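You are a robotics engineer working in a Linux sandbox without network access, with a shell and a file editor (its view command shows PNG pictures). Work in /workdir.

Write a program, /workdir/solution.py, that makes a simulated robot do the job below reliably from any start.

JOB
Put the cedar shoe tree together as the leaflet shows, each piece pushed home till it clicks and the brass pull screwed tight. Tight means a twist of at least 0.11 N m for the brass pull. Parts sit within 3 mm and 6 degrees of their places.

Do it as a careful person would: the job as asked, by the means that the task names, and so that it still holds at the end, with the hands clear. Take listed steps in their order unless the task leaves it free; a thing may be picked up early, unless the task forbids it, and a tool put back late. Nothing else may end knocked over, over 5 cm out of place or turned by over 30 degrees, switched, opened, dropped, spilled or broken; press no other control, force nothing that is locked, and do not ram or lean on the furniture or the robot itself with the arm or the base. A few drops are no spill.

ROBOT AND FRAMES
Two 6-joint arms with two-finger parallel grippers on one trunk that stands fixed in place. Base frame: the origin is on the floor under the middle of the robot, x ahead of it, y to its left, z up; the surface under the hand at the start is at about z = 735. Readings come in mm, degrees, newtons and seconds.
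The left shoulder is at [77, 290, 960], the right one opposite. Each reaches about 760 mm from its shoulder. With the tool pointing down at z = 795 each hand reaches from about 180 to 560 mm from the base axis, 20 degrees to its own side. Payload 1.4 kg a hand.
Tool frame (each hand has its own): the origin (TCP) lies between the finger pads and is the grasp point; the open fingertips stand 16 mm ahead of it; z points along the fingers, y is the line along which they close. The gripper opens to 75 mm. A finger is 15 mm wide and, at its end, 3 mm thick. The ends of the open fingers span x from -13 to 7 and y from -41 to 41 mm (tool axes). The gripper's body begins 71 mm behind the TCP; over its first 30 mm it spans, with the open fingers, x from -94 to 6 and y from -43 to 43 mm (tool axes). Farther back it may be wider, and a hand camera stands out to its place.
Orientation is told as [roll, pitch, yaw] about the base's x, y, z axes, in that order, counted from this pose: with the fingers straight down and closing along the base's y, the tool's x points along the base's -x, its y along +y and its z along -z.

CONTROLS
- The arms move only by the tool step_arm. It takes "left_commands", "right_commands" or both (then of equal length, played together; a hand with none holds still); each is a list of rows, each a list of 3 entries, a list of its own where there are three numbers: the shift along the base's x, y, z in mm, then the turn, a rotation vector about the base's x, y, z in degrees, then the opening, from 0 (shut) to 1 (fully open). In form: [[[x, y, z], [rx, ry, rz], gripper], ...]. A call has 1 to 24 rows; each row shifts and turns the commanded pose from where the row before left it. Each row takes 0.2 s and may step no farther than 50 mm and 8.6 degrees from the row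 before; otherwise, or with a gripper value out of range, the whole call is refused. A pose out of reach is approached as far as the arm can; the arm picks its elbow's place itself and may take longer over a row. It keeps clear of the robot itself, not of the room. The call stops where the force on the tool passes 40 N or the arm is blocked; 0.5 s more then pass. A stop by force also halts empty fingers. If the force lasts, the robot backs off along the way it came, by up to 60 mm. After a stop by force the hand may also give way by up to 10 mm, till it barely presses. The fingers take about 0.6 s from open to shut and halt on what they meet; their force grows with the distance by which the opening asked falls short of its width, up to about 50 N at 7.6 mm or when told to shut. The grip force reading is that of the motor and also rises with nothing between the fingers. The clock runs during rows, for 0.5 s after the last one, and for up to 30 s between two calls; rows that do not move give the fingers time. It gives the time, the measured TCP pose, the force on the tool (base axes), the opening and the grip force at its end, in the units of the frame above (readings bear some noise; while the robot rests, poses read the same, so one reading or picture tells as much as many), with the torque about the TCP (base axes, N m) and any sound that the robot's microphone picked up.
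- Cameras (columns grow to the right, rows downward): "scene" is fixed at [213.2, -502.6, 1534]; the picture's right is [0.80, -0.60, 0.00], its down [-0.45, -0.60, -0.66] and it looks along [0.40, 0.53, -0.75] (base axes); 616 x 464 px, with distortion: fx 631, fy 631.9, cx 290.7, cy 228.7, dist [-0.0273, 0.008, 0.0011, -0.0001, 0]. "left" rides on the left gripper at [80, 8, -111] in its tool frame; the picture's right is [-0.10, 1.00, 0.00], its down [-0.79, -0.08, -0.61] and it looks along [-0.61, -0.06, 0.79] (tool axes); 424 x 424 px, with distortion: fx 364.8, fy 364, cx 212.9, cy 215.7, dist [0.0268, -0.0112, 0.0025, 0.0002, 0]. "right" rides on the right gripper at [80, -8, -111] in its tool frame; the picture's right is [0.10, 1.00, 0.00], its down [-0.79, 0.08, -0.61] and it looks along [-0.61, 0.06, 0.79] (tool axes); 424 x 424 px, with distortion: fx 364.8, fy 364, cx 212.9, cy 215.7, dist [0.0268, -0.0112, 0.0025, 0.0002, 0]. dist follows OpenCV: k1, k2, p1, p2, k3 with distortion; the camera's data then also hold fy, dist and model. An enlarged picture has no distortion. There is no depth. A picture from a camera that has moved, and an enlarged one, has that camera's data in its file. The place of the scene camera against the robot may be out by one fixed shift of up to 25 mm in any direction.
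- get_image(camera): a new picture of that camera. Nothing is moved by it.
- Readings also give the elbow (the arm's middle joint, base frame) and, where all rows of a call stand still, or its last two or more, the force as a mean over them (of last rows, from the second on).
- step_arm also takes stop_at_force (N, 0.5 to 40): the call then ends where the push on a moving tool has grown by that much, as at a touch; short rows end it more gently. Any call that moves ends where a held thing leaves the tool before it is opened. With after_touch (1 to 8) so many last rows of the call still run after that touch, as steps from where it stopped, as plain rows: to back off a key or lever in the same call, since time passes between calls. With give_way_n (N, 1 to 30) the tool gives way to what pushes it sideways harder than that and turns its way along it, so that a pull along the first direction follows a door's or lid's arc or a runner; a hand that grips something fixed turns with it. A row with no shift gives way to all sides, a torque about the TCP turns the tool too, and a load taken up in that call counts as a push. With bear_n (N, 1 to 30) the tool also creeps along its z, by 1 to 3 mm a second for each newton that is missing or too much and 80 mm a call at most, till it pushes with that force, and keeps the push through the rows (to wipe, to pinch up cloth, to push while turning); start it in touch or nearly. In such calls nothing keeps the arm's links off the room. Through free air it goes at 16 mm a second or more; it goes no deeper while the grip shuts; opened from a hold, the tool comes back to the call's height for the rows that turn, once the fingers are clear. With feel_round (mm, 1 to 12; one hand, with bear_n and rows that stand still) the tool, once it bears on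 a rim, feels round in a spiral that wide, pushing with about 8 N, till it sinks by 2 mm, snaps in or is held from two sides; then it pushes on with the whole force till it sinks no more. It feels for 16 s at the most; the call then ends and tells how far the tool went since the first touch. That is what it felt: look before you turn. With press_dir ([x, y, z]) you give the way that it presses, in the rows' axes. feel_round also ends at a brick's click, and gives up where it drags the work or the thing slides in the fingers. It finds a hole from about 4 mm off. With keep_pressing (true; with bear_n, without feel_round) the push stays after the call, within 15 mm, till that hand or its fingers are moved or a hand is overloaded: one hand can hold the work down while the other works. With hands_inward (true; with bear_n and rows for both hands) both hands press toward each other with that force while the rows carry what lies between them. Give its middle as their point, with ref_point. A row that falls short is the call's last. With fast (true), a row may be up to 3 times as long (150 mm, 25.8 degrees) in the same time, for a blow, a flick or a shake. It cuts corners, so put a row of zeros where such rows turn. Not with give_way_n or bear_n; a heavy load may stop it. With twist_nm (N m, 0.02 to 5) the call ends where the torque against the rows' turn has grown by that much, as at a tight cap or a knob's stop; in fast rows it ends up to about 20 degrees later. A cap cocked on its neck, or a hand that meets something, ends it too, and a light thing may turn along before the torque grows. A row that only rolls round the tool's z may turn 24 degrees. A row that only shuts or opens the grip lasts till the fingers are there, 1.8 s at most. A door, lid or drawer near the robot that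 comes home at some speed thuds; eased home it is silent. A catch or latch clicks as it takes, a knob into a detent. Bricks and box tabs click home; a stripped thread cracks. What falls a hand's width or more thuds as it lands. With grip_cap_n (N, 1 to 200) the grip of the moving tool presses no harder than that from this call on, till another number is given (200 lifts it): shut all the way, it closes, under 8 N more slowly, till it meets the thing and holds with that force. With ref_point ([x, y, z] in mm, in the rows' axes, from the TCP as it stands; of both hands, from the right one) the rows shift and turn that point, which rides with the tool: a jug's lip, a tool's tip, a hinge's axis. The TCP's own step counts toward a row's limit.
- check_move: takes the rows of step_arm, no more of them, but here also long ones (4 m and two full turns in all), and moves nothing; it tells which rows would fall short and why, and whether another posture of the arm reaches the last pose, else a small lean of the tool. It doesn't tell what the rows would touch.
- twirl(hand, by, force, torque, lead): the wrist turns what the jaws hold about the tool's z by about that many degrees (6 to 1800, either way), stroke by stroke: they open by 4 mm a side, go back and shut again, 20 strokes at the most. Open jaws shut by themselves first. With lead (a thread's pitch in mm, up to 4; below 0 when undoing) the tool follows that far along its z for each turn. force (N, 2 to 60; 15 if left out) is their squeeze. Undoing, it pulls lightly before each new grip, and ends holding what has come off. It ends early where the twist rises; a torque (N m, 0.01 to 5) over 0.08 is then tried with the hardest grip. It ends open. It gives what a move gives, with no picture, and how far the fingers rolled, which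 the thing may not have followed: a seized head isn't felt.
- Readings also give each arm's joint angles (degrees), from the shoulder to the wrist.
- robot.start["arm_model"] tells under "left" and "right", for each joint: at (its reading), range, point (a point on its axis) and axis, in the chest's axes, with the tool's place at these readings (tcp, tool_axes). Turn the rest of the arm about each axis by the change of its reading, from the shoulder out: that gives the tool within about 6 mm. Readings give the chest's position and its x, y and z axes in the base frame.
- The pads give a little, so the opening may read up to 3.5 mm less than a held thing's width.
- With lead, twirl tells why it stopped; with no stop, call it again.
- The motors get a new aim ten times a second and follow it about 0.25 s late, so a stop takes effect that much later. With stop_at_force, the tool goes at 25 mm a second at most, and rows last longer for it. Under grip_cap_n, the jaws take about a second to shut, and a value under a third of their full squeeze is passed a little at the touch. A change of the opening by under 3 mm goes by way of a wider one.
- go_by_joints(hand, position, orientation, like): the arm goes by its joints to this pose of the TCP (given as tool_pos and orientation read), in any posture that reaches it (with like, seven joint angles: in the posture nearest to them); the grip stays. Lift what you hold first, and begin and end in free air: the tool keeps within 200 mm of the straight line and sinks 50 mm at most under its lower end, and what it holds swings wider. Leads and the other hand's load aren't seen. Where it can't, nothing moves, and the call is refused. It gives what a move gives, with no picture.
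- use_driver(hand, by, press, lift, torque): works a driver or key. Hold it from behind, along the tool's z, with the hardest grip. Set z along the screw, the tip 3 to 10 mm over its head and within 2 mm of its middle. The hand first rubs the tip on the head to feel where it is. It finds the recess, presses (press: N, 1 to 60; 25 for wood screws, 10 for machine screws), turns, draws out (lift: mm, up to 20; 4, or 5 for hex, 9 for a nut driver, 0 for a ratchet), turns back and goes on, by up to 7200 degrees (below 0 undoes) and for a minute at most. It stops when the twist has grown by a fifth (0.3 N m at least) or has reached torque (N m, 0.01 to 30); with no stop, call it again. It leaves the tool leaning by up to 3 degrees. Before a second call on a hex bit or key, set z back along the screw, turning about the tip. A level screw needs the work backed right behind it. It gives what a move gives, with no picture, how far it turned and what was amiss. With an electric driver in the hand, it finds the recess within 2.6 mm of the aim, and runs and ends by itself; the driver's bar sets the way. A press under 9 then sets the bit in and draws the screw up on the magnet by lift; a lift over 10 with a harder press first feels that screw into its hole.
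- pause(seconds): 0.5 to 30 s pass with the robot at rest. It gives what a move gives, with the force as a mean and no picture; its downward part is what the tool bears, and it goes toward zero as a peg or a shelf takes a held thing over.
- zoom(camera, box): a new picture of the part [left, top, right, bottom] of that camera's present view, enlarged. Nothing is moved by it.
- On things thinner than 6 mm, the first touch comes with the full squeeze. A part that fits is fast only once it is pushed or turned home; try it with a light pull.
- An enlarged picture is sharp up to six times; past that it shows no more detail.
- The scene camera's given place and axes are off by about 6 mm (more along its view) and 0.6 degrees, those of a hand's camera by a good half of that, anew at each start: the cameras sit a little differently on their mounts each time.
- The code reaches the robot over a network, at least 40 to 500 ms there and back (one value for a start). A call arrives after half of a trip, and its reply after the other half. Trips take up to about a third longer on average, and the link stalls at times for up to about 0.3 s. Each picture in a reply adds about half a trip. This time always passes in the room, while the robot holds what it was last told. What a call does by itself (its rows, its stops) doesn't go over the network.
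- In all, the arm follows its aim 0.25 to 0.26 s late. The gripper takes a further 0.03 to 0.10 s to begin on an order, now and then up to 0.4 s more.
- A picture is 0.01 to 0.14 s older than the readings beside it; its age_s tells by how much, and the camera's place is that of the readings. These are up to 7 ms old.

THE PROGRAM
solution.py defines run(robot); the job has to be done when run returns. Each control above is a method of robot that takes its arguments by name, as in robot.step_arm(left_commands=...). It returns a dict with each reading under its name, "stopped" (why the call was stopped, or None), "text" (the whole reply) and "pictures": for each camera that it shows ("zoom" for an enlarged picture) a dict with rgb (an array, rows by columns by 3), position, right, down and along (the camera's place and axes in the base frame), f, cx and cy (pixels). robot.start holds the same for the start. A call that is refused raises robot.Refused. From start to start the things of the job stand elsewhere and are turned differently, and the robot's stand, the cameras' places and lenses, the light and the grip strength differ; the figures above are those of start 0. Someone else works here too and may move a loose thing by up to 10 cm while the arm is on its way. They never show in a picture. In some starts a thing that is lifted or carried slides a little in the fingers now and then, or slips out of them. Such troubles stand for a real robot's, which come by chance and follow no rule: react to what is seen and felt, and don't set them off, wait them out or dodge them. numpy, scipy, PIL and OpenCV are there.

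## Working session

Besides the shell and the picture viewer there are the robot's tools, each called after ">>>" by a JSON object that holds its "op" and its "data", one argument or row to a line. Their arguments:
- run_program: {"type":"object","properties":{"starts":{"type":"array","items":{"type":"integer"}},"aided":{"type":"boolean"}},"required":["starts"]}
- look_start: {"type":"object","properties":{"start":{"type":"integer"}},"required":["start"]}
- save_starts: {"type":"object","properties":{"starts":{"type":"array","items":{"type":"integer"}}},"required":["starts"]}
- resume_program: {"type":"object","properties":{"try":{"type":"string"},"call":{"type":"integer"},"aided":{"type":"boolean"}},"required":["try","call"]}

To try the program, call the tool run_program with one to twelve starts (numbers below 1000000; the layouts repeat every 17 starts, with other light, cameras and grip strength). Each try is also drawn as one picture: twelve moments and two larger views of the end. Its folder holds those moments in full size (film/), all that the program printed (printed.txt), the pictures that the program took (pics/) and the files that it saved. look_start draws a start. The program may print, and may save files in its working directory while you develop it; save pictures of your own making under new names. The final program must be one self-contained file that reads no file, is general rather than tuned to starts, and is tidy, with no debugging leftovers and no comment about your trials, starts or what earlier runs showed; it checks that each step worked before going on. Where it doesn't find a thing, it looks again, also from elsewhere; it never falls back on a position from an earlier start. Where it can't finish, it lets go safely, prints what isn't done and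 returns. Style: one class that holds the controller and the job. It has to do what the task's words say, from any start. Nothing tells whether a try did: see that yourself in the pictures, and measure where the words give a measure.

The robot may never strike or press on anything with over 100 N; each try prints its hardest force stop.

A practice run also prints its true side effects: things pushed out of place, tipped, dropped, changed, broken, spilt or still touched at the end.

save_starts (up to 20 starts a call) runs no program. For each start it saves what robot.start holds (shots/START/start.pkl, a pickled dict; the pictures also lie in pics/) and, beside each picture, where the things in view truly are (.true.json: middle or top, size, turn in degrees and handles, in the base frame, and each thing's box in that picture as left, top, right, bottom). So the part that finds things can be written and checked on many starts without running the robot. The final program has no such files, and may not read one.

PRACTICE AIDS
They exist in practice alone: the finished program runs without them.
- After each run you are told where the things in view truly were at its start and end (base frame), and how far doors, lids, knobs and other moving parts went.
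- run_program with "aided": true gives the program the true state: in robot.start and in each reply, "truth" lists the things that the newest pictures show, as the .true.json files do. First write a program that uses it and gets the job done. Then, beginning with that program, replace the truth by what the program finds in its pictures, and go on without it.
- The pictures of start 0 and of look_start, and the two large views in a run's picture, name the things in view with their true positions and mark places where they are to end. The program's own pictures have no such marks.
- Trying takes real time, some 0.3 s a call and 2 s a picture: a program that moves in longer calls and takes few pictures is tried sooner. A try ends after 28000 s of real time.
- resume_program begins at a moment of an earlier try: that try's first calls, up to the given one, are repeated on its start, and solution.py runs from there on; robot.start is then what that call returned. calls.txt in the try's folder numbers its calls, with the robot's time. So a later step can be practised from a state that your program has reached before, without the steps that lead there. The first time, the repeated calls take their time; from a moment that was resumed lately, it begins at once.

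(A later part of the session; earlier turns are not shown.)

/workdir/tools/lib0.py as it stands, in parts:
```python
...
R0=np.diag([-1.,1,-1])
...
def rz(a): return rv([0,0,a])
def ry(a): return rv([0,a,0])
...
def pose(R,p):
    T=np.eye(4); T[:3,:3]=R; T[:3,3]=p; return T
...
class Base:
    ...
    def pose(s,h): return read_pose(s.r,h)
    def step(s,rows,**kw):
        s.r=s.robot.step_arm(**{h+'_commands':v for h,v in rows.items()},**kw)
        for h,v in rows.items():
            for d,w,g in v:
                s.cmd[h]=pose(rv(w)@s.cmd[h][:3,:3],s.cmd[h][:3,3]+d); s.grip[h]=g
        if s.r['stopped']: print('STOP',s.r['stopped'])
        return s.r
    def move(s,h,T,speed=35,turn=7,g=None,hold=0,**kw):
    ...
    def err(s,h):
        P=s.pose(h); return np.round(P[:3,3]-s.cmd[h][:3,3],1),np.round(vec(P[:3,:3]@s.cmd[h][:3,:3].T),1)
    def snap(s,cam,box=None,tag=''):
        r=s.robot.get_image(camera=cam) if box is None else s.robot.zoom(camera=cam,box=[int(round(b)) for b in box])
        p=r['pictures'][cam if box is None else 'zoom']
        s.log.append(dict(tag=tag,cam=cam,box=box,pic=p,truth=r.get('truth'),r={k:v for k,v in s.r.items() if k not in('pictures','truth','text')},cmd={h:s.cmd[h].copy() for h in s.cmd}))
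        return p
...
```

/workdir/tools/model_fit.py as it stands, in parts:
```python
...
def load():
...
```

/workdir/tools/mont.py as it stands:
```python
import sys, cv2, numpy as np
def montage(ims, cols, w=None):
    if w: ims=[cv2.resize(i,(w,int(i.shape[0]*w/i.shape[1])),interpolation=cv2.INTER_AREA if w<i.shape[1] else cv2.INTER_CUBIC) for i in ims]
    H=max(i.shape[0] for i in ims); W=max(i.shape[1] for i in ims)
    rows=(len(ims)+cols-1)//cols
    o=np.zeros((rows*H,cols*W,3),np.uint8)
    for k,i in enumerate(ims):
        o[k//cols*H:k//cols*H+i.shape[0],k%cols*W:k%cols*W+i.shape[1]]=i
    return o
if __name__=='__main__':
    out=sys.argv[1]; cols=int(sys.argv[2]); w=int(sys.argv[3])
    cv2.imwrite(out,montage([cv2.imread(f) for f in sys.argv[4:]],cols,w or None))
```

View /workdir/start0/pics/000_scene.png

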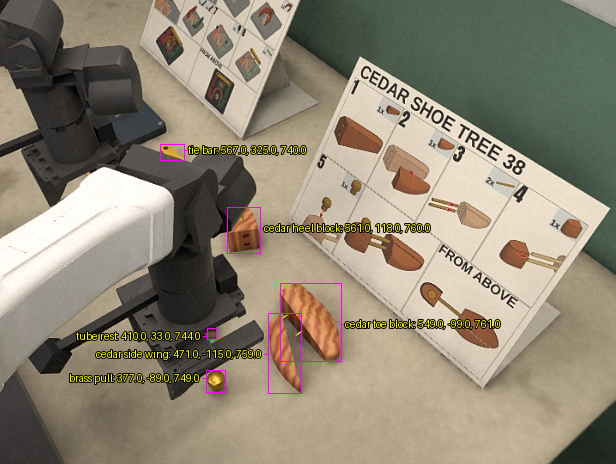

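```bash
cd /workdir && python3 - <<'E'
import json,glob,pickle
import numpy as np
for s in range(17):
    T={}
    for c in('scene','left','right'):
        for t in json.load(open(f'shots/{s}/pics/000_{c}.true.json'))['things']:
            T[t['name']]=t
    print(s,'; '.join(f"{k.replace('cedar ','').replace('brass ','')} {[int(x) for x in v.get('centre',v.get('top'))]} {v.get('yaw')}" for k,v in T.items() if any(w in k for w in('cedar','pull','tube','leaf'))))
print(json.dumps(json.load(open('shots/6/pics/000_scene.true.json')))[:2500])
E
ls runs/004_start6/pics | head -50; cat tools/fing_fit.py | head -80
```

```text
0 toe block [549, -99, 761] -168.0; side wing [471, -115, 759] -71.0; tube [427, 23, 753] 148.0; heel block [561, 118, 760] -3.0; pull [377, -89, 749] -12.0; tube rest [410, 33, 744] -122.0
1 toe block [549, -149, 761] -168.0; side wing [458, -49, 759] -23.0; tube [387, -12, 753] 175.0; heel block [467, 130, 760] -11.0; pull [566, -312, 749] -77.0; tube rest [367, -11, 744] -95.0
2 toe block [549, -249, 761] -168.0; side wing [442, -255, 759] -78.0; tube [498, -65, 753] -170.0; heel block [518, 44, 760] 18.0; pull [443, -459, 749] -68.0; tube rest [479, -69, 744] -80.0; shoe tree leaflet [690, -186, 868] -91.0
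3 toe block [549, -49, 761] -168.0; side wing [513, -188, 759] -40.0; tube [415, 125, 753] -154.0; heel block [521, 112, 760] 4.0; pull [392, -120, 749] 135.0; tube rest [398, 117, 744] -64.0
4 toe block [549, -99, 761] -168.0; side wing [452, -161, 759] -59.0; tube [565, 70, 753] 173.0; heel block [444, 153, 760] -12.0; pull [631, -109, 749] 40.0; tube rest [545, 72, 744] -97.0
5 toe block [549, -149, 761] -168.0; side wing [474, -129, 759] -44.0; tube [407, 13, 753] -147.0; heel block [516, 119, 760] 22.0; pull [450, -330, 749] -148.0; tube rest [391, 3, 744] -57.0
6 toe block [499, -49, 761] -168.0; side wing [484, -184, 759] -12.0; tube [392, 117, 753] 142.0; heel block [517, 211, 760] 32.0; pull [580, 14, 749] 82.0; tube rest [377, 129, 744] -128.0
7 toe block [599, -149, 761] -168.0; side wing [504, -201, 759] -12.0; tube [437, -6, 753] 174.0; heel block [488, 148, 760] -15.0; pull [532, -291, 749] -12.0; tube rest [418, -4, 744] -96.0
8 toe block [599, -249, 761] -168.0; side wing [512, -284, 759] -27.0; tube [517, -115, 753] 163.0; heel block [538, 35, 760] -14.0; pull [515, -396, 749] 22.0; tube rest [498, -109, 744] -107.0
9 toe block [499, -99, 761] -168.0; side wing [434, -178, 759] -53.0; tube [438, 56, 753] 171.0; heel block [443, 183, 760] 26.0; pull [333, -120, 749] 51.0; tube rest [419, 59, 744] -99.0
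10 toe block [549, -149, 761] -168.0; side wing [430, -150, 759] -50.0; tube [361, -55, 753] -173.0; heel block [493, 116, 760] -10.0; pull [561, -300, 749] -40.0; tube rest [341, -57, 744] -83.0
11 toe block [599, -199, 761] -168.0; side wing [493, -188, 759] -57.0; tube [513, -15, 753] 177.0; heel block [494, 106, 760] 33.0; pull [595, -86, 749] 34.0; tube rest [493, -14, 744] -93.0
12 toe block [549, -149, 761] -168.0; side wing [492, -238, 759] -47.0; tube [532, 42, 753] -149.0; heel block [558, 143, 760] 27.0; pull [393, -201, 749] -79.0; tube rest [515, 32, 744] -59.0
13 toe block [549, -199, 761] -168.0; side wing [462, -225, 759] -17.0; tube [543, -26, 753] -166.0; heel block [480, 98, 760] 8.0; pull [445, -105, 749] 64.0; tube rest [524, -31, 744] -76.0; shoe tree leaflet [735, -117, 868] -93.0
14 toe block [549, -99, 761] -168.0; side wing [440, -141, 759] -48.0; tube [436, 32, 753] -158.0; heel block [531, 190, 760] 25.0; pull [514, 4, 749] -18.0; tube rest [418, 24, 744] -68.0
15 toe block [549, -149, 761] -168.0; side wing [462, -71, 759] -41.0; tube [376, -25, 753] -175.0; heel block [575, 136, 760] -16.0; pull [581, -57, 749] -134.0; tube rest [356, -26, 744] -85.0
16 toe block [549, -149, 761] -168.0; side wing [448, -260, 759] -27.0; tube [413, -26, 753] -164.0; heel block [494, 70, 760] 15.0; pull [666, -281, 749] 138.0; tube rest [394, -32, 744] -74.0
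{"time_s": 0.0, "things": [{"name": "cedar toe block", "centre": [499.0, -49.0, 761.0], "size": [52.0, 53.0, 118.0], "yaw": -168.0, "tilt": 90, "foot_top_z": [735.0, 787.0], "box": [336, 257, 388, 334]}, {"name": "cedar side wing", "centre": [484.0, -184.0, 759.0], "size": [49.0, 104.0, 25.0], "yaw": -12.0, "tilt": 90, "foot_top_z": [735.0, 784.0], "box": [373, 349, 442, 386]}, {"name": "brass tube", "centre": [361.0, 142.0, 753.0], "size": [9.0, 9.0, 107.0], "yaw": 142.0, "tilt": 90, "foot_top_z": [748.0, 758.0], "box": [230, 207, 248, 268]}, {"name": "brass tube", "centre": [392.0, 117.0, 753.0], "size": [9.0, 9.0, 107.0], "yaw": 142.0, "tilt": 90, "foot_top_z": [748.0, 758.0], "box": [255, 211, 271, 272]}, {"name": "cedar heel block", "centre": [517.0, 211.0, 760.0], "size": [50.0, 53.0, 59.0], "yaw": 32.0, "tilt": 90, "foot_top_z": [735.0, 785.0], "box": [286, 143, 323, 190]}, {"name": "brass pull", "centre": [580.0, 14.0, 749.0], "size": [25.0, 25.0, 29.0], "yaw": 82.0, "tilt": 0, "foot_top_z": [735.0, 764.0], "box": [385, 233, 400, 249]}, {"name": "pivot pin", "centre": [380.0, 328.0, 759.0], "size": [18.0, 18.0, 40.0], "yaw": 180.0, "tilt": 0, "foot_top_z": [739.0, 779.0]}, {"name": "tube rest", "centre": [377.0, 129.0, 744.0], "size": [85.0, 70.0, 18.0], "yaw": -128.0, "tilt": 0, "foot_top_z": [735.0, 753.0], "box": [226, 216, 276, 269]}, {"name": "last pin", "centre": [380.0, 380.0, 773.0], "size": [28.0, 28.0, 68.0], "yaw": 180.0, "tilt": 0, "foot_top_z": [739.0, 807.0], "box": [180, 121, 189, 128]}, {"name": "pin block", "centre": [380.0, 380.0, 749.0], "size": [150.0, 44.0, 28.0], "yaw": -90.0, "tilt": 0, "foot_top_z": [735.0, 763.0], "box": [161, 94, 219, 163]}, {"name": "knurled nut", "centre": [455.0, 375.0, 744.0], "size": [28.0, 28.0, 18.0], "yaw": 180.0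, "tilt": 0, "foot_top_z": [735.0, 753.0]}, {"name": "tie bar", "centre": [517.0, 375.0, 740.0], "size": [148.0, 20.0, 10.0], "yaw": -88.0, "tilt": 0, "foot_top_z": [735.0, 745.0], "box": [250, 79, 281, 132]}, {"name": "height ring", "centre": [455.0, 435.0, 741.0], "size": [36.0, 36.0, 12.0], "yaw": 180.0, "tilt": 0, "foot_top_z": [735.0, 747.0]}]}
000_left.json
000_left.png
000_right.json
000_right.png
000_scene.json
000_scene.png
007_right.json
007_right.png
008_zoom.json
008_zoom.png
013_right.json
013_right.png
014_zoom.json
014_zoom.png
018_right.json
018_right.png
019_zoom.json
019_zoom.png
024_right.json
024_right.png
025_zoom.json
025_zoom.png
030_right.json
030_right.png
031_zoom.json
031_zoom.png
036_right.json
036_right.png
037_zoom.json
037_zoom.png
042_right.json
042_right.png
043_zoom.json
043_zoom.png
048_right.json
048_right.png
049_zoom.json
049_zoom.png
053_right.json
053_right.png
054_zoom.json
054_zoom.png
059_right.json
059_right.png
060_zoom.json
060_zoom.png
065_right.json
065_right.png
066_zoom.json
066_zoom.png
import sys,warnings; sys.path.insert(0,'tools'); warnings.simplefilter('ignore')
from model_fit import *
from scipy.optimize import least_squares
np.set_printoptions(suppress=True,linewidth=220,precision=2)
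data=[]
for s in range(17):
    st=pickle.load(open(f'shots/{s}/start.pkl','rb'))
    for h in('left','right'): data.append((View(st['pictures'][h]),(s,h),st[h+'_finger_gap'],inv(read_pose(st,h))@cam_pose(st['pictures'][h])))
for e in pickle.load(open('runs/006_start6/log.pkl','rb')):
    if e['tag']=='finger':
        for k in range(3): data.append((View(e['pic']),(6,e['cam']),e['r'][e['cam']+'_finger_gap'],inv(read_pose(e['r'],e['cam']))@cam_pose(e['pic'])))
NOM={h:np.mean([d[3] for d in data if d[1][1]==h],0) for h in('left','right')}
print(NOM)
# levels: z, front x, back x, inner y, outer y front
L=np.array([[16,4,-5,0,2.5],[12,6.5,-8,0,3],[0,6.5,-17,0,4],[-12,6.5,-28,0,5.2],[-20,6.5,-37,0.2,7],[-35,6.5,-53,.5,12],[-52,6.5,-92,1,20]],float)
def pieces(L,gap,sg):
    lv=[np.array([[xf,yi,z],[xb,yi,z],[xf,yo,z],[xb,yo,z]])+[0,gap/2,0] for z,xf,xb,yi,yo in L]
    return [np.vstack(lv[:4])*[1,sg,1]]+[np.vstack(lv[i:i+2])*[1,sg,1] for i in range(3,len(L)-1)]
keys=sorted({d[1] for d in data}); mount={k:np.zeros(6) for k in keys}
def camT(k,m): C=NOM[k[1]]; u,_,vt=np.linalg.svd(C[:3,:3]); return pose(u@vt@rv(m[3:]),C[:3,3]+m[:3])
def dark_edges(v,P,n,rng):
    s=np.arange(-rng-3,rng+3.01,0.5); Q=P[:,None]+n[:,None]*s[None,:,None]; g=samp(v.rgb[...,0],Q)
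    d=gaussian_filter1d(g,1.6,axis=1,order=1)
    sc=d[:,6:-6]*((g[:,:-12]<0.55*v.g0)&(g[:,12:]>0.7*v.g0))
    k=sc.argmax(1); i=np.arange(len(P)); ok=sc[i,k]>2; k=k+6
    d0,d1,d2=d[i,k-1],d[i,k],d[i,k+1]
    return s[k]+0.5*np.clip(0.5*(d0-d2)/(d0-2*d1+d2-1e-9),-1,1),ok
L0=L.copy()
for it,rng in enumerate([25]*4+[10]*3+[4]*4+[2]*5):
    nL=L.size; N=nL+6*len(keys); H=np.zeros((N,N)); g=np.zeros(N); allr=[]
    for v,k,gap,_ in data:
        T=inv(camT(k,mount[k])); v.dbg=[]
        for sg in(1,-1):
            ps=pieces(L,gap,sg); hulls=[cv2.convexHull(v.px(tf(T,V)).astype(np.float32)) for V in ps]
            dV=[[(a-b)/.01 for a,b in zip(pieces(L+.01*np.eye(nL)[j].reshape(L.shape),gap,sg),ps)] for j in range(nL)]
            for pi,V in enumerate(ps):
                a,b,t,X,P,n=contour(v,T,V,2 if pi==0 else 6)
                vis=np.array([all(cv2.pointPolygonTest(h,tuple(map(float,p+nn*1.5)),False)<0 for j,h in enumerate(hulls) if j!=pi) for p,nn in zip(P,n)])&(P[:,1]<330)&(P.min(1)>5)&(P[:,0]<418)
                off,ok=dark_edges(v,P,n,rng); ok&=vis; v.dbg.append((P[vis],n,off,ok[vis]))
                if not ok.any(): continue
                a,b,t,X,n,off=[q[ok] for q in(a,b,t,X,n,off)]; Xc=tf(T,X)
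                G=np.c_[n,-(n*Xc[:,:2]).sum(1)/Xc[:,2]]*(v.f/Xc[:,2:]); Go=G@T[:3,:3]
                J=np.zeros((len(a),N)); i=nL+6*keys.index(k); J[:,i:i+3]=-Go; J[:,i+3:i+6]=-np.cross(Xc,G)*np.pi/180
                for j in range(nL): D=dV[j][pi]; J[:,j]=((D[a]*(1-t)[:,None]+D[b]*t[:,None])*Go).sum(1)
                w=1/(1+(off/(.3*rng))**2)/(1 if pi==0 else 2)**2; H+=J.T@(J*w[:,None]); g+=J.T@(w*off)
                if pi==0: allr.append(off)
    sg=np.tile([.01,1.5,2,.5,2],(len(L),1)); sg[:3,3]=.02; sg[1,0]=2; sg[4:,4]=6; sg[2:4,1]=.2
    if it<3: sg*=0.05
    sg=np.r_[sg.ravel(),np.tile([3,3,3,.35,.35,.35],len(keys))]; x=np.r_[(L-L0).ravel(),np.concatenate([mount[k] for k in keys])]
    d=np.linalg.solve(H+np.diag(1/sg**2),g-x/sg**2); L+=d[:nL].reshape(L.shape)
    for i,k in enumerate(keys): mount[k]+=d[nL+6*i:nL+6*i+6]
r=np.concatenate(allr); print(len(r),r.std(),np.median(abs(r))); print(L)
m=np.array([mount[k] for k in keys]); print(m.mean(0),m.std(0)); print(mount[6,'right'],mount[6,'left'])
ims=[]
for v,*_ in data[:4]+data[34::6]:
    im=cv2.resize(v.p['rgb'][130:350,40:380,::-1],None,fx=2,fy=2)
    for P,n,off,ok in v.dbg:
        for p,o in zip(P,ok): cv2.circle(im,tuple(np.round(((p-[40,130])*2+.5)*4).astype(int)),4,(0,255,0) if o else (255,0,255),-1,cv2.LINE_AA,2)
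    ims.append(im)
cv2.imwrite('scratch/a.png',montage(ims[2:8],3))
# pull, tube and rest on rectified planes
views,_,truth=load(); cams,cams0,objs,objs0,M=pickle.load(open('scratch/fit3.pkl','rb'))
ims=[]
for v in views:
    if v.tag in('brass pull','tube rest') and v.start in(2,13,7):
        t=[t for c in('scene','left','right') for t in json.load(open(f'shots/{v.start}/pics/000_{c}.true.json'))['things'] if t['name']==v.tag][0]
        C=cams[v.key]; c=np.array(t['centre'])*[1,1,0]+[0,0,735]
        if v.tag=='brass pull':
            d=c+[0,0,15]-C[:3,3]; a=np.cross(d,[0,0,1]); a/=np.linalg.norm(a); print('elev',np.degrees(np.arcsin(d[2]/np.linalg.norm(d))))
            S=10; gx,gy=np.meshgrid(np.arange(-20,20,1/S),np.arange(35,-5,-1/S)); X=c+gx.reshape(-1,1)*a+gy.reshape(-1,1)*[0,0,1]; st=50
        else:
            S=5; gx,gy=np.meshgrid(np.arange(-60,60,1/S),np.arange(40,-40,-1/S)); X=c+np.c_[gx.ravel(),gy.ravel(),0*gx.ravel()+18]@rz(t['yaw']).T; st=50
        P=v.px(tf(inv(C),X)).reshape(*gx.shape,2).astype(np.float32); r=cv2.remap(v.p['rgb'][...,::-1],P[...,0],P[...,1],cv2.INTER_CUBIC)
        for x in range(0,600,st):
            for y in range(0,400,st): cv2.circle(r,(x,y),1,(0,0,255),-1)
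        ims.append(r)
cv2.imwrite('scratch/b.png',montage(ims[0::2]+ims[1::2],3))
```

```bash
cd /workdir && python3 tools/mont.py scratch/a.png 6 300 $(for s in 0 1 2 3 4 5 6 7 8; do echo shots/$s/pics/000_left.png shots/$s/pics/000_right.png; done)
```

```text
(no output)
```

View /workdir/scratch/a.png

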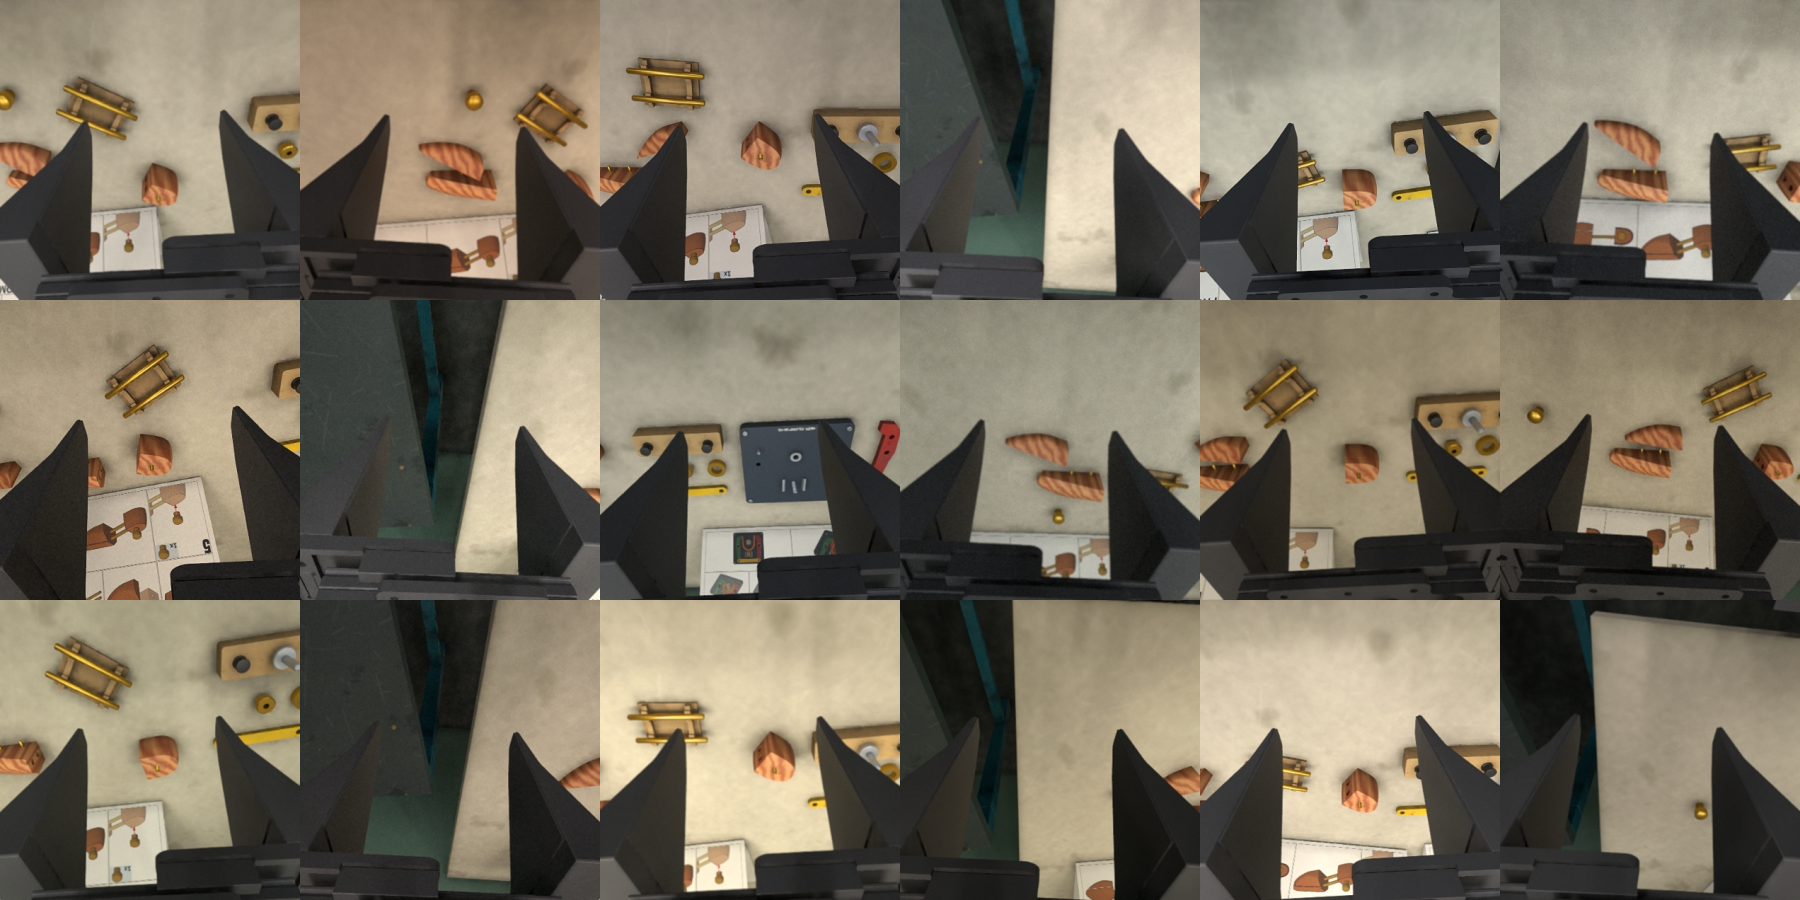

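```bash
cd /workdir && cat tools/e3.py; cat scratch/step1.py; cat scratch/kin1.py; ls runs/006_start6; python3 - <<'E'
import pickle,numpy as np
np.set_printoptions(suppress=True,linewidth=200,precision=1)
for s in range(17):
    st=pickle.load(open(f'shots/{s}/start.pkl','rb'))
    print(s,st['left_tool_pos'],st['left_orientation'],st['right_tool_pos'],st['right_orientation'])
print(st['arm_model']['left']); print(st.keys()); print({k:v for k,v in st['pictures']['left'].items() if k!='rgb'})
E
```

```text
def run(robot):
    b=Base(robot); h='right'
    b.move('left',pose(R0,[250,330,1000]))
    b.move(h,pose(R0,[300,-250,980]))
    for g in(0.75,0.5,0.3,0.12,0.0,1.0):
        b.step({k:[[[0,0,0],[0,0,0],g]]*3 for k in('left','right')})
        print(g,b.r['left_finger_gap'],b.r['right_finger_gap'],b.r['right_grip_force'])
        b.snap('right',tag='finger')
        if g in(0.5,0.12,1.0): b.snap('left',tag='finger')
    R=rz(-70)@ry(-25)@R0
    R=rz(20)@ry(-25)@R0
    T=pose(R,[470,-50,830]); b.move(h,pose(R,[470,-50,900])); b.move(h,T,hold=2)
    b.snap(h,tag='step')
    for d in([3,0,0],[-3,0,0],[0,3,0],[0,-3,0],[0,0,-3],[0,0,3]):
        for i in range(4):
            t0=time.time()
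            b.step({h:[[d,[0,0,0],1]]}); t1=time.time()
            print(d,b.err(h),b.r[h+'_force'],round(t1-t0,2))
            b.snap(h,tag='step')
    b.r=robot.pause(seconds=3); print(b.err(h))
    b.save()
import sys,warnings; sys.path.insert(0,'tools'); warnings.simplefilter('ignore')
from model_fit import *
np.set_printoptions(suppress=True,linewidth=220,precision=2)
cams,cams0,objs,objs0,M=pickle.load(open('scratch/fit3.pkl','rb'))
st=pickle.load(open('shots/6/start.pkl','rb')); log=pickle.load(open('runs/006_start6/log.pkl','rb'))
K=Kin(st,'right'); O=planar(objs[6,'toe']); V=M['toe'][0]
def fit(v,T,rngs):
    for rng in rngs:
        a,b,t,X,P,n=contour(v,T,V,3); Xc=tf(T,X); mm=Xc[:,2].mean()/v.f
        off,ok=edges(v,P,n,max(1.5,rng/mm)); Xc,n,off=Xc[ok],n[ok],off[ok]; c=Xc.mean(0)
        G=np.c_[n,-(n*Xc[:,:2]).sum(1)/Xc[:,2]]*(v.f/Xc[:,2:])*mm; r=off*mm; w=1/np.sqrt(1+(r/(.3*rng))**2)
        J=np.c_[G,np.cross(Xc-c,G)*np.pi/180]*w[:,None]; x=np.linalg.solve(J.T@J+np.eye(6)*0.02*rng**2,J.T@(r*w))
        T=pose(rv(x[3:]),c+x[:3]-rv(x[3:])@c)@T
    return T,ok.sum(),r.std()
E=None
for e in log:
    if e['tag']!='step': continue
    v=View(e['pic']); C=cam_pose(e['pic']); P=read_pose(e['r'],'right')
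    T=inv(C if E is None else C@E)@O
    T,n,sd=fit(v,T,([15]*8+[6]*6 if E is None else [3]*3)+[1]*4+[.6]*4)
    Ct=O@inv(T); E=inv(C)@Ct; Pt=Ct@inv(C)@P
    q,_=K.ik(P,np.array(e['r']['right_joint angles'])[K.k]); qc,_=K.ik(e['cmd']['right'],q)
    print(e['cmd']['right'][:3,3].round(0),'read-cmd',P[:3,3]-e['cmd']['right'][:3,3],'q',q,'qc-q',qc-q,'true-read',Pt[:3,3]-P[:3,3],vec(Pt[:3,:3]@P[:3,:3].T),n,round(sd,2))
import sys,warnings; sys.path.insert(0,'tools'); warnings.simplefilter('ignore')
from lib0 import *
from scipy.optimize import least_squares
np.set_printoptions(suppress=True,linewidth=200,precision=2)
cams,cams0,objs,objs0,M=pickle.load(open('scratch/fit3.pkl','rb'))
st=pickle.load(open('shots/6/start.pkl','rb')); log=pickle.load(open('runs/004_start6/log.pkl','rb'))
for h in('right','left'):
    K=Kin(st,h); D=[]
    for e in log:
        if e['cam']==h and e['box'] is None:
            q=np.array(e['r'][h+'_joint angles'])[K.k]; P=read_pose(e['r'],h); F=K.fk(q)
            key=('runs/004_start6',h,tuple(np.round(e['pic']['position'],0)))
            C=inv(P)@cams0[key]
            D.append((q,P,C,cams[key]))
            Tt=cams[key]@inv(C)
            print(q,'fk err',(F[:3,3]-P[:3,3]).round(1),vec(F[:3,:3]@P[:3,:3].T).round(1),'true tcp err',(Tt[:3,3]-P[:3,3]).round(1),vec(Tt[:3,:3]@P[:3,:3].T).round(1))
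    print(C.round(3))
    def res(x):
        r=[]
        for q,P,C,T in D:
            F,J,pts=K.fk(q,True)
            g=-J[2]/5; g[0]=0
            Tm=K.fk(q+x[:6]+np.r_[0,x[12:15],0,0]*g)@inv(F)@P@C@pose(rv(x[9:12]),x[6:9])
            E=inv(Tm)@T; pt=np.array([0,-60,220.,1])
            r+=list((E@pt-pt)[:3]/[.5,.5,1])+list(vec(E[:3,:3])/0.3)
        return np.r_[r,x[:6]/2,x[6:9]/3,x[9:12]/0.4,x[12:]/1]
    s=least_squares(res,np.zeros(15)); print(s.x); print((s.fun[:len(D)*6].reshape(-1,6)*[.5,.5,1,.3,.3,.3]).round(1))
for s in range(17):
    st=pickle.load(open(f'shots/{s}/start.pkl','rb'))
    for h in('left','right'):
        C=inv(read_pose(st,h))@cam_pose(st['pictures'][h]); print(s,h[0],C[:3,3].round(0),C[:3,2].round(2),st['pictures'][h]['f'],end=' | ')
    print(st['chest position'],st['arm_model']['left']['point'][0])
calls.txt
film
film.png
log.pkl
pics
printed.txt
solution.py
0 [304.5, 126.3, 962.8] [0.5, 1.4, -0.2] [301.1, -143.2, 962.9] [0.3, 0.2, 0.0]
1 [316.2, 107.6, 993.9] [-1.0, -0.4, -0.2] [247.3, -480.6, 989.6] [-1.3, 0.2, -0.2]
2 [270.8, 43.2, 963.1] [-0.1, -0.5, -0.2] [319.4, -232.5, 962.9] [0.5, -0.4, -0.1]
3 [308.6, 132.2, 999.1] [0.4, -0.6, -0.2] [270.1, -447.6, 960.9] [-1.1, 0.4, -0.1]
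4 [256.7, 467.1, 1019.5] [1.2, 0.0, 0.1] [297.8, -152.4, 994.1] [0.6, -0.2, -0.1]
5 [315.6, 106.5, 985.5] [-0.4, 0.0, -0.3] [295.1, -155.7, 1027.3] [0.4, 0.0, 0.0]
6 [336.9, 208.0, 985.7] [-0.1, -0.3, 0.0] [282.9, -432.5, 961.6] [-1.1, 0.0, -0.2]
7 [308.6, 127.4, 963.1] [-0.5, -0.1, -0.1] [253.5, -475.9, 1001.6] [-0.1, -0.3, 0.6]
8 [272.0, 31.9, 963.2] [-0.1, -0.5, -0.3] [217.8, -508.8, 961.8] [-0.8, 0.0, -0.2]
9 [304.3, 140.8, 984.6] [0.2, -0.4, -0.1] [266.5, -453.9, 992.4] [-0.6, 0.0, 0.0]
10 [323.0, 88.9, 962.6] [0.0, -0.2, 0.0] [338.3, -204.1, 962.8] [0.5, -0.2, -0.1]
11 [320.2, 84.4, 963.9] [0.9, 0.6, -0.3] [291.8, -162.6, 1001.8] [0.2, 0.0, -0.2]
12 [303.7, 142.4, 962.9] [0.0, -0.5, -0.1] [340.6, -200.5, 962.6] [0.4, -0.1, -0.1]
13 [259.4, 79.5, 1011.2] [0.4, 0.6, -0.2] [338.9, -201.9, 962.6] [0.3, 0.1, 0.0]
14 [296.3, 153.5, 995.6] [-0.4, 0.1, -0.1] [262.1, -458.8, 1004.2] [-1.0, 0.1, -0.1]
15 [309.2, 129.6, 963.3] [0.1, -0.5, -0.2] [286.9, -170.6, 1021.1] [0.5, -0.1, 0.0]
16 [254.2, 94.6, 1005.9] [-0.9, 0.3, -0.1] [360.3, -216.1, 962.4] [0.4, -0.3, -0.1]
{'at': [40.3, 9.22, 0.0, 88.75, 81.73, 89.14, 40.24], 'range': [[-148.0, 173.0], [-88.0, 118.0], [0.0, 0.0], [2.0, 175.0], [-88.0, 88.0], [2.0, 178.0], [-118.0, 118.0]], 'point': [[60.0, 300.0, -40.9], [75.2, 287.0, 0.0], [75.2, 287.0, 0.0], [107.5, 259.7, 260.6], [298.9, 97.4, 286.1], [329.3, 71.6, 212.3], [299.0, 96.6, 176.8]], 'axis': [[0.0, 0.0, -1.0], [0.6467, 0.7627, 0.0], [0.0, 0.0, 0.0], [0.6467, 0.7627, 0.0], [0.6467, 0.7627, 0.0], [0.7627, -0.6467, 0.0052], [0.0057, 0.0148, 0.9999]], 'slides': [False, False, False, False, False, False, False], 'tcp': [254.3, 94.7, 46.0], 'tool_axes': [[-1.0, 0.0011, 0.0057], [0.001, 0.9999, -0.0148], [-0.0057, -0.0148, -0.9999]]}
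dict_keys(['stopped', 'text', 't', 'left_tool_pos', 'left_orientation', 'left_force', 'left_ft_torque', 'left_finger_gap', 'left_grip_force', 'left_joint angles', 'left_elbow', 'right_tool_pos', 'right_orientation', 'right_force', 'right_ft_torque', 'right_finger_gap', 'right_grip_force', 'right_joint angles', 'right_elbow', 'chest position', 'chest axes', 'pictures', 'arm_model'])
{'position': array([ 175.3,  104. , 1117.5]), 'right': array([ 0.1,  1. , -0. ]), 'down': array([ 0.8, -0.1,  0.6]), 'along': array([ 0.6, -0.1, -0.8]), 'f': 364.8, 'cx': 212.9, 'cy': 215.7, 'fy': 364.0, 'dist': array([ 0., -0.,  0.,  0.,  0.]), 'model': 'radial', 'age_s': 0.043}
```

```bash
cd /workdir && cat > tools/e4.py <<'E'
def run(robot):
    b=Base(robot); h='right'; D=[]
    def rec(): D.append((b.cmd[h].copy(),{k:v for k,v in b.r.items() if k not in('pictures','truth')})); print(b.err(h),b.r[h+'_force'],b.r[h+'_ft_torque'],b.r['stopped'])
    b.move('left',pose(R0,[250,330,1000]))
    for R in(rz(90)@ry(-30)@R0,rz(10)@ry(-10)@R0):
        b.move(h,pose(R,[280,-150,900]),g=0.02)
        b.move(h,pose(R,[280,-150,770]),hold=2); rec()
        for i in range(8):
            b.step({h:[[[0,0,-6],[0,0,0],0.02]]+[[[0,0,0],[0,0,0],0.02]]*2}); rec()
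            if b.r[h+'_force'][2]>22: break
        for d,w in(([6,0,0],[0,0,0]),([-12,0,0],[0,0,0]),([6,6,0],[0,0,0]),([0,-12,0],[0,0,0]),([0,6,0],[0,0,3]),([0,0,0],[0,0,-6])):
            b.step({h:[[d,w,0.02]]+[[[0,0,0],[0,0,0],0.02]]*2}); rec()
        print(b.r['text'])
        b.move(h,pose(R,[280,-150,900]))
    pickle.dump(D,open('log.pkl','wb'))
    print(robot.check_move(right_commands=[[[0,400,0],[0,0,0],1]]))
    b.move(h,pose(R0,[200,-150,960]),g=1); b.snap(h)
    b.move(h,pose(rz(0)@ry(25)@R0,[200,-150,900]),g=1); b.snap(h)
E
cat tools/lib0.py tools/e4.py > solution.py
```

```text
(no output)
```

>>> {"op": "run_program", "data": {
  "starts": [6],
  "aided": true
}}

```text
start 6: the program ran to its end; ended at 48 s after 39 calls; force stops 0; side effects: none; picture: runs/007_start6/film.png
truly, at the start (base frame, mm): cedar toe block middle [499.0, -49.0, 761.0], turned -168.0 degrees; cedar side wing middle [484.0, -184.0, 759.0], turned -12.0 degrees; brass tube middle [361.0, 142.0, 753.0], turned 142.0 degrees; brass tube middle [392.0, 117.0, 753.0], turned 142.0 degrees; cedar heel block middle [517.0, 211.0, 760.0], turned 32.0 degrees; brass pull middle [580.0, 14.0, 749.0], turned 82.0 degrees; pivot pin middle [380.0, 328.0, 759.0], turned 180.0 degrees; tube rest middle [377.0, 129.0, 744.0], turned -128.0 degrees; last pin middle [380.0, 380.0, 773.0], turned 180.0 degrees; pin block middle [380.0, 380.0, 749.0], turned -90.0 degrees; knurled nut middle [455.0, 375.0, 744.0], turned 180.0 degrees; tie bar middle [517.0, 375.0, 740.0], turned -88.0 degrees; height ring middle [455.0, 435.0, 741.0], turned 180.0 degrees
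truly, at the end (base frame, mm): cedar toe block middle [499.0, -49.0, 761.0], turned -168.0 degrees; cedar side wing middle [484.0, -184.0, 759.0], turned -12.0 degrees; brass tube middle [361.0, 142.0, 753.0], turned 142.0 degrees; brass tube middle [392.0, 117.0, 753.0], turned 142.0 degrees; cedar heel block middle [517.0, 211.0, 760.0], turned 32.0 degrees; brass pull middle [580.0, 14.0, 749.0], turned 82.0 degrees; pivot pin middle [380.0, 328.0, 759.0], turned 180.0 degrees; last pin middle [380.0, 380.0, 773.0], turned 180.0 degrees; pivot pin middle [380.0, 432.0, 759.0], turned 180.0 degrees; pin block middle [380.0, 380.0, 749.0], turned -90.0 degrees; knurled nut middle [455.0, 375.0, 744.0], turned 180.0 degrees; height ring middle [455.0, 435.0, 741.0], turned 180.0 degrees; tube rest middle [377.0, 129.0, 744.0], turned -128.0 degrees; tie bar middle [517.0, 375.0, 740.0], turned -88.0 degrees

chest position: [-0.0, 0.0, 959.9]
chest axes: [[1.0, 0.0, 0.0], [0.0, 1.0, 0.0], [0.0, 0.0, 1.0]]
{'stopped': None, 'text': 'right hand would fall short: row 1 (row 1: joint 4 at its end (1 is at the shoulder); short by 125.0 mm and 0.0 degrees; no clear posture reaches the last pose from here; it does with the tool turned by [24.0, -17.0, 4.0] degrees about the base axes)', 'right hand would fall short': 'row 1 (row 1: joint 4 at its end (1 is at the shoulder); short by 125.0 mm and 0.0 degrees; no clear posture reaches the last pose from here; it does with the tool turned by [24.0, -17.0, 4.0] degrees about the base axes)', 'truth': [{'name': 'cedar toe block', 'centre': [499.0, -49.0, 761.0], 'size': [52.0, 53.0, 118.0], 'yaw': -168.0, 'tilt': 90, 'foot_top_z': [735.0, 787.0]}, {'name': 'cedar side wing', 'centre': [484.0, -184.0, 759.0], 'size': [49.0, 104.0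, 25.0], 'yaw': -12.0, 'tilt': 90, 'foot_top_z': [735.0, 784.0]}, {'name': 'brass tube', 'centre': [361.0, 142.0, 753.0], 'size': [9.0, 9.0, 107.0], 'yaw': 142.0, 'tilt': 90, 'foot_top_z': [748.0, 758.0]}, {'name': 'brass tube', 'centre': [392.0, 117.0, 753.0], 'size': [9.0, 9.0, 107.0], 'yaw': 142.0, 'tilt': 90, 'foot_top_z': [748.0, 758.0]}, {'name': 'cedar heel block', 'centre': [517.0, 211.0, 760.0], 'size': [50.0, 53.0, 59.0], 'yaw': 32.0, 'tilt': 90, 'foot_top_z': [735.0, 785.0]}, {'name': 'brass pull', 'centre': [580.0, 14.0, 749.0], 'size': [25.0, 25.0, 29.0], 'yaw': 82.0, 'tilt': 0, 'foot_top_z': [735.0, 764.0]}, {'name': 'pivot pin', 'centre': [380.0, 328.0, 759.0], 'size': [18.0, 18.0, 40.0], 'yaw': 180.0, 'tilt': 0, 'foot_top_z': [739.0, 779.0]}, {'name': 'last pin', 'centre': [380.0, 380.0, 773.0], 'size': [28.0, 28.0, 68.0], 'yaw': 180.0, 'tilt': 0, 'foot_top_z': [739.0, 807.0]}, {'name': 'pin block', 'centre': [380.0, 380.0, 749.0], 'size': [150.0, 44.0, 28.0], 'yaw': -90.0, 'tilt': 0, 'foot_top_z': [735.0, 763.0]}, {'name': 'knurled nut', 'centre': [455.0, 375.0, 744.0], 'size': [28.0, 28.0, 18.0], 'yaw': 180.0, 'tilt': 0, 'foot_top_z': [735.0, 753.0]}, {'name': 'height ring', 'centre': [455.0, 435.0, 741.0], 'size': [36.0, 36.0, 12.0], 'yaw': 180.0, 'tilt': 0, 'foot_top_z': [735.0, 747.0]}, {'name': 'tube rest', 'centre': [377.0, 129.0, 744.0], 'size': [85.0, 70.0, 18.0], 'yaw': -128.0, 'tilt': 0, 'foot_top_z': [735.0, 753.0]}, {'name': 'tie bar', 'centre': [517.0, 375.0, 740.0], 'size': [148.0, 20.0, 10.0], 'yaw': -88.0, 'tilt': 0, 'foot_top_z': [735.0, 745.0]}], 'pictures': {}}
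```

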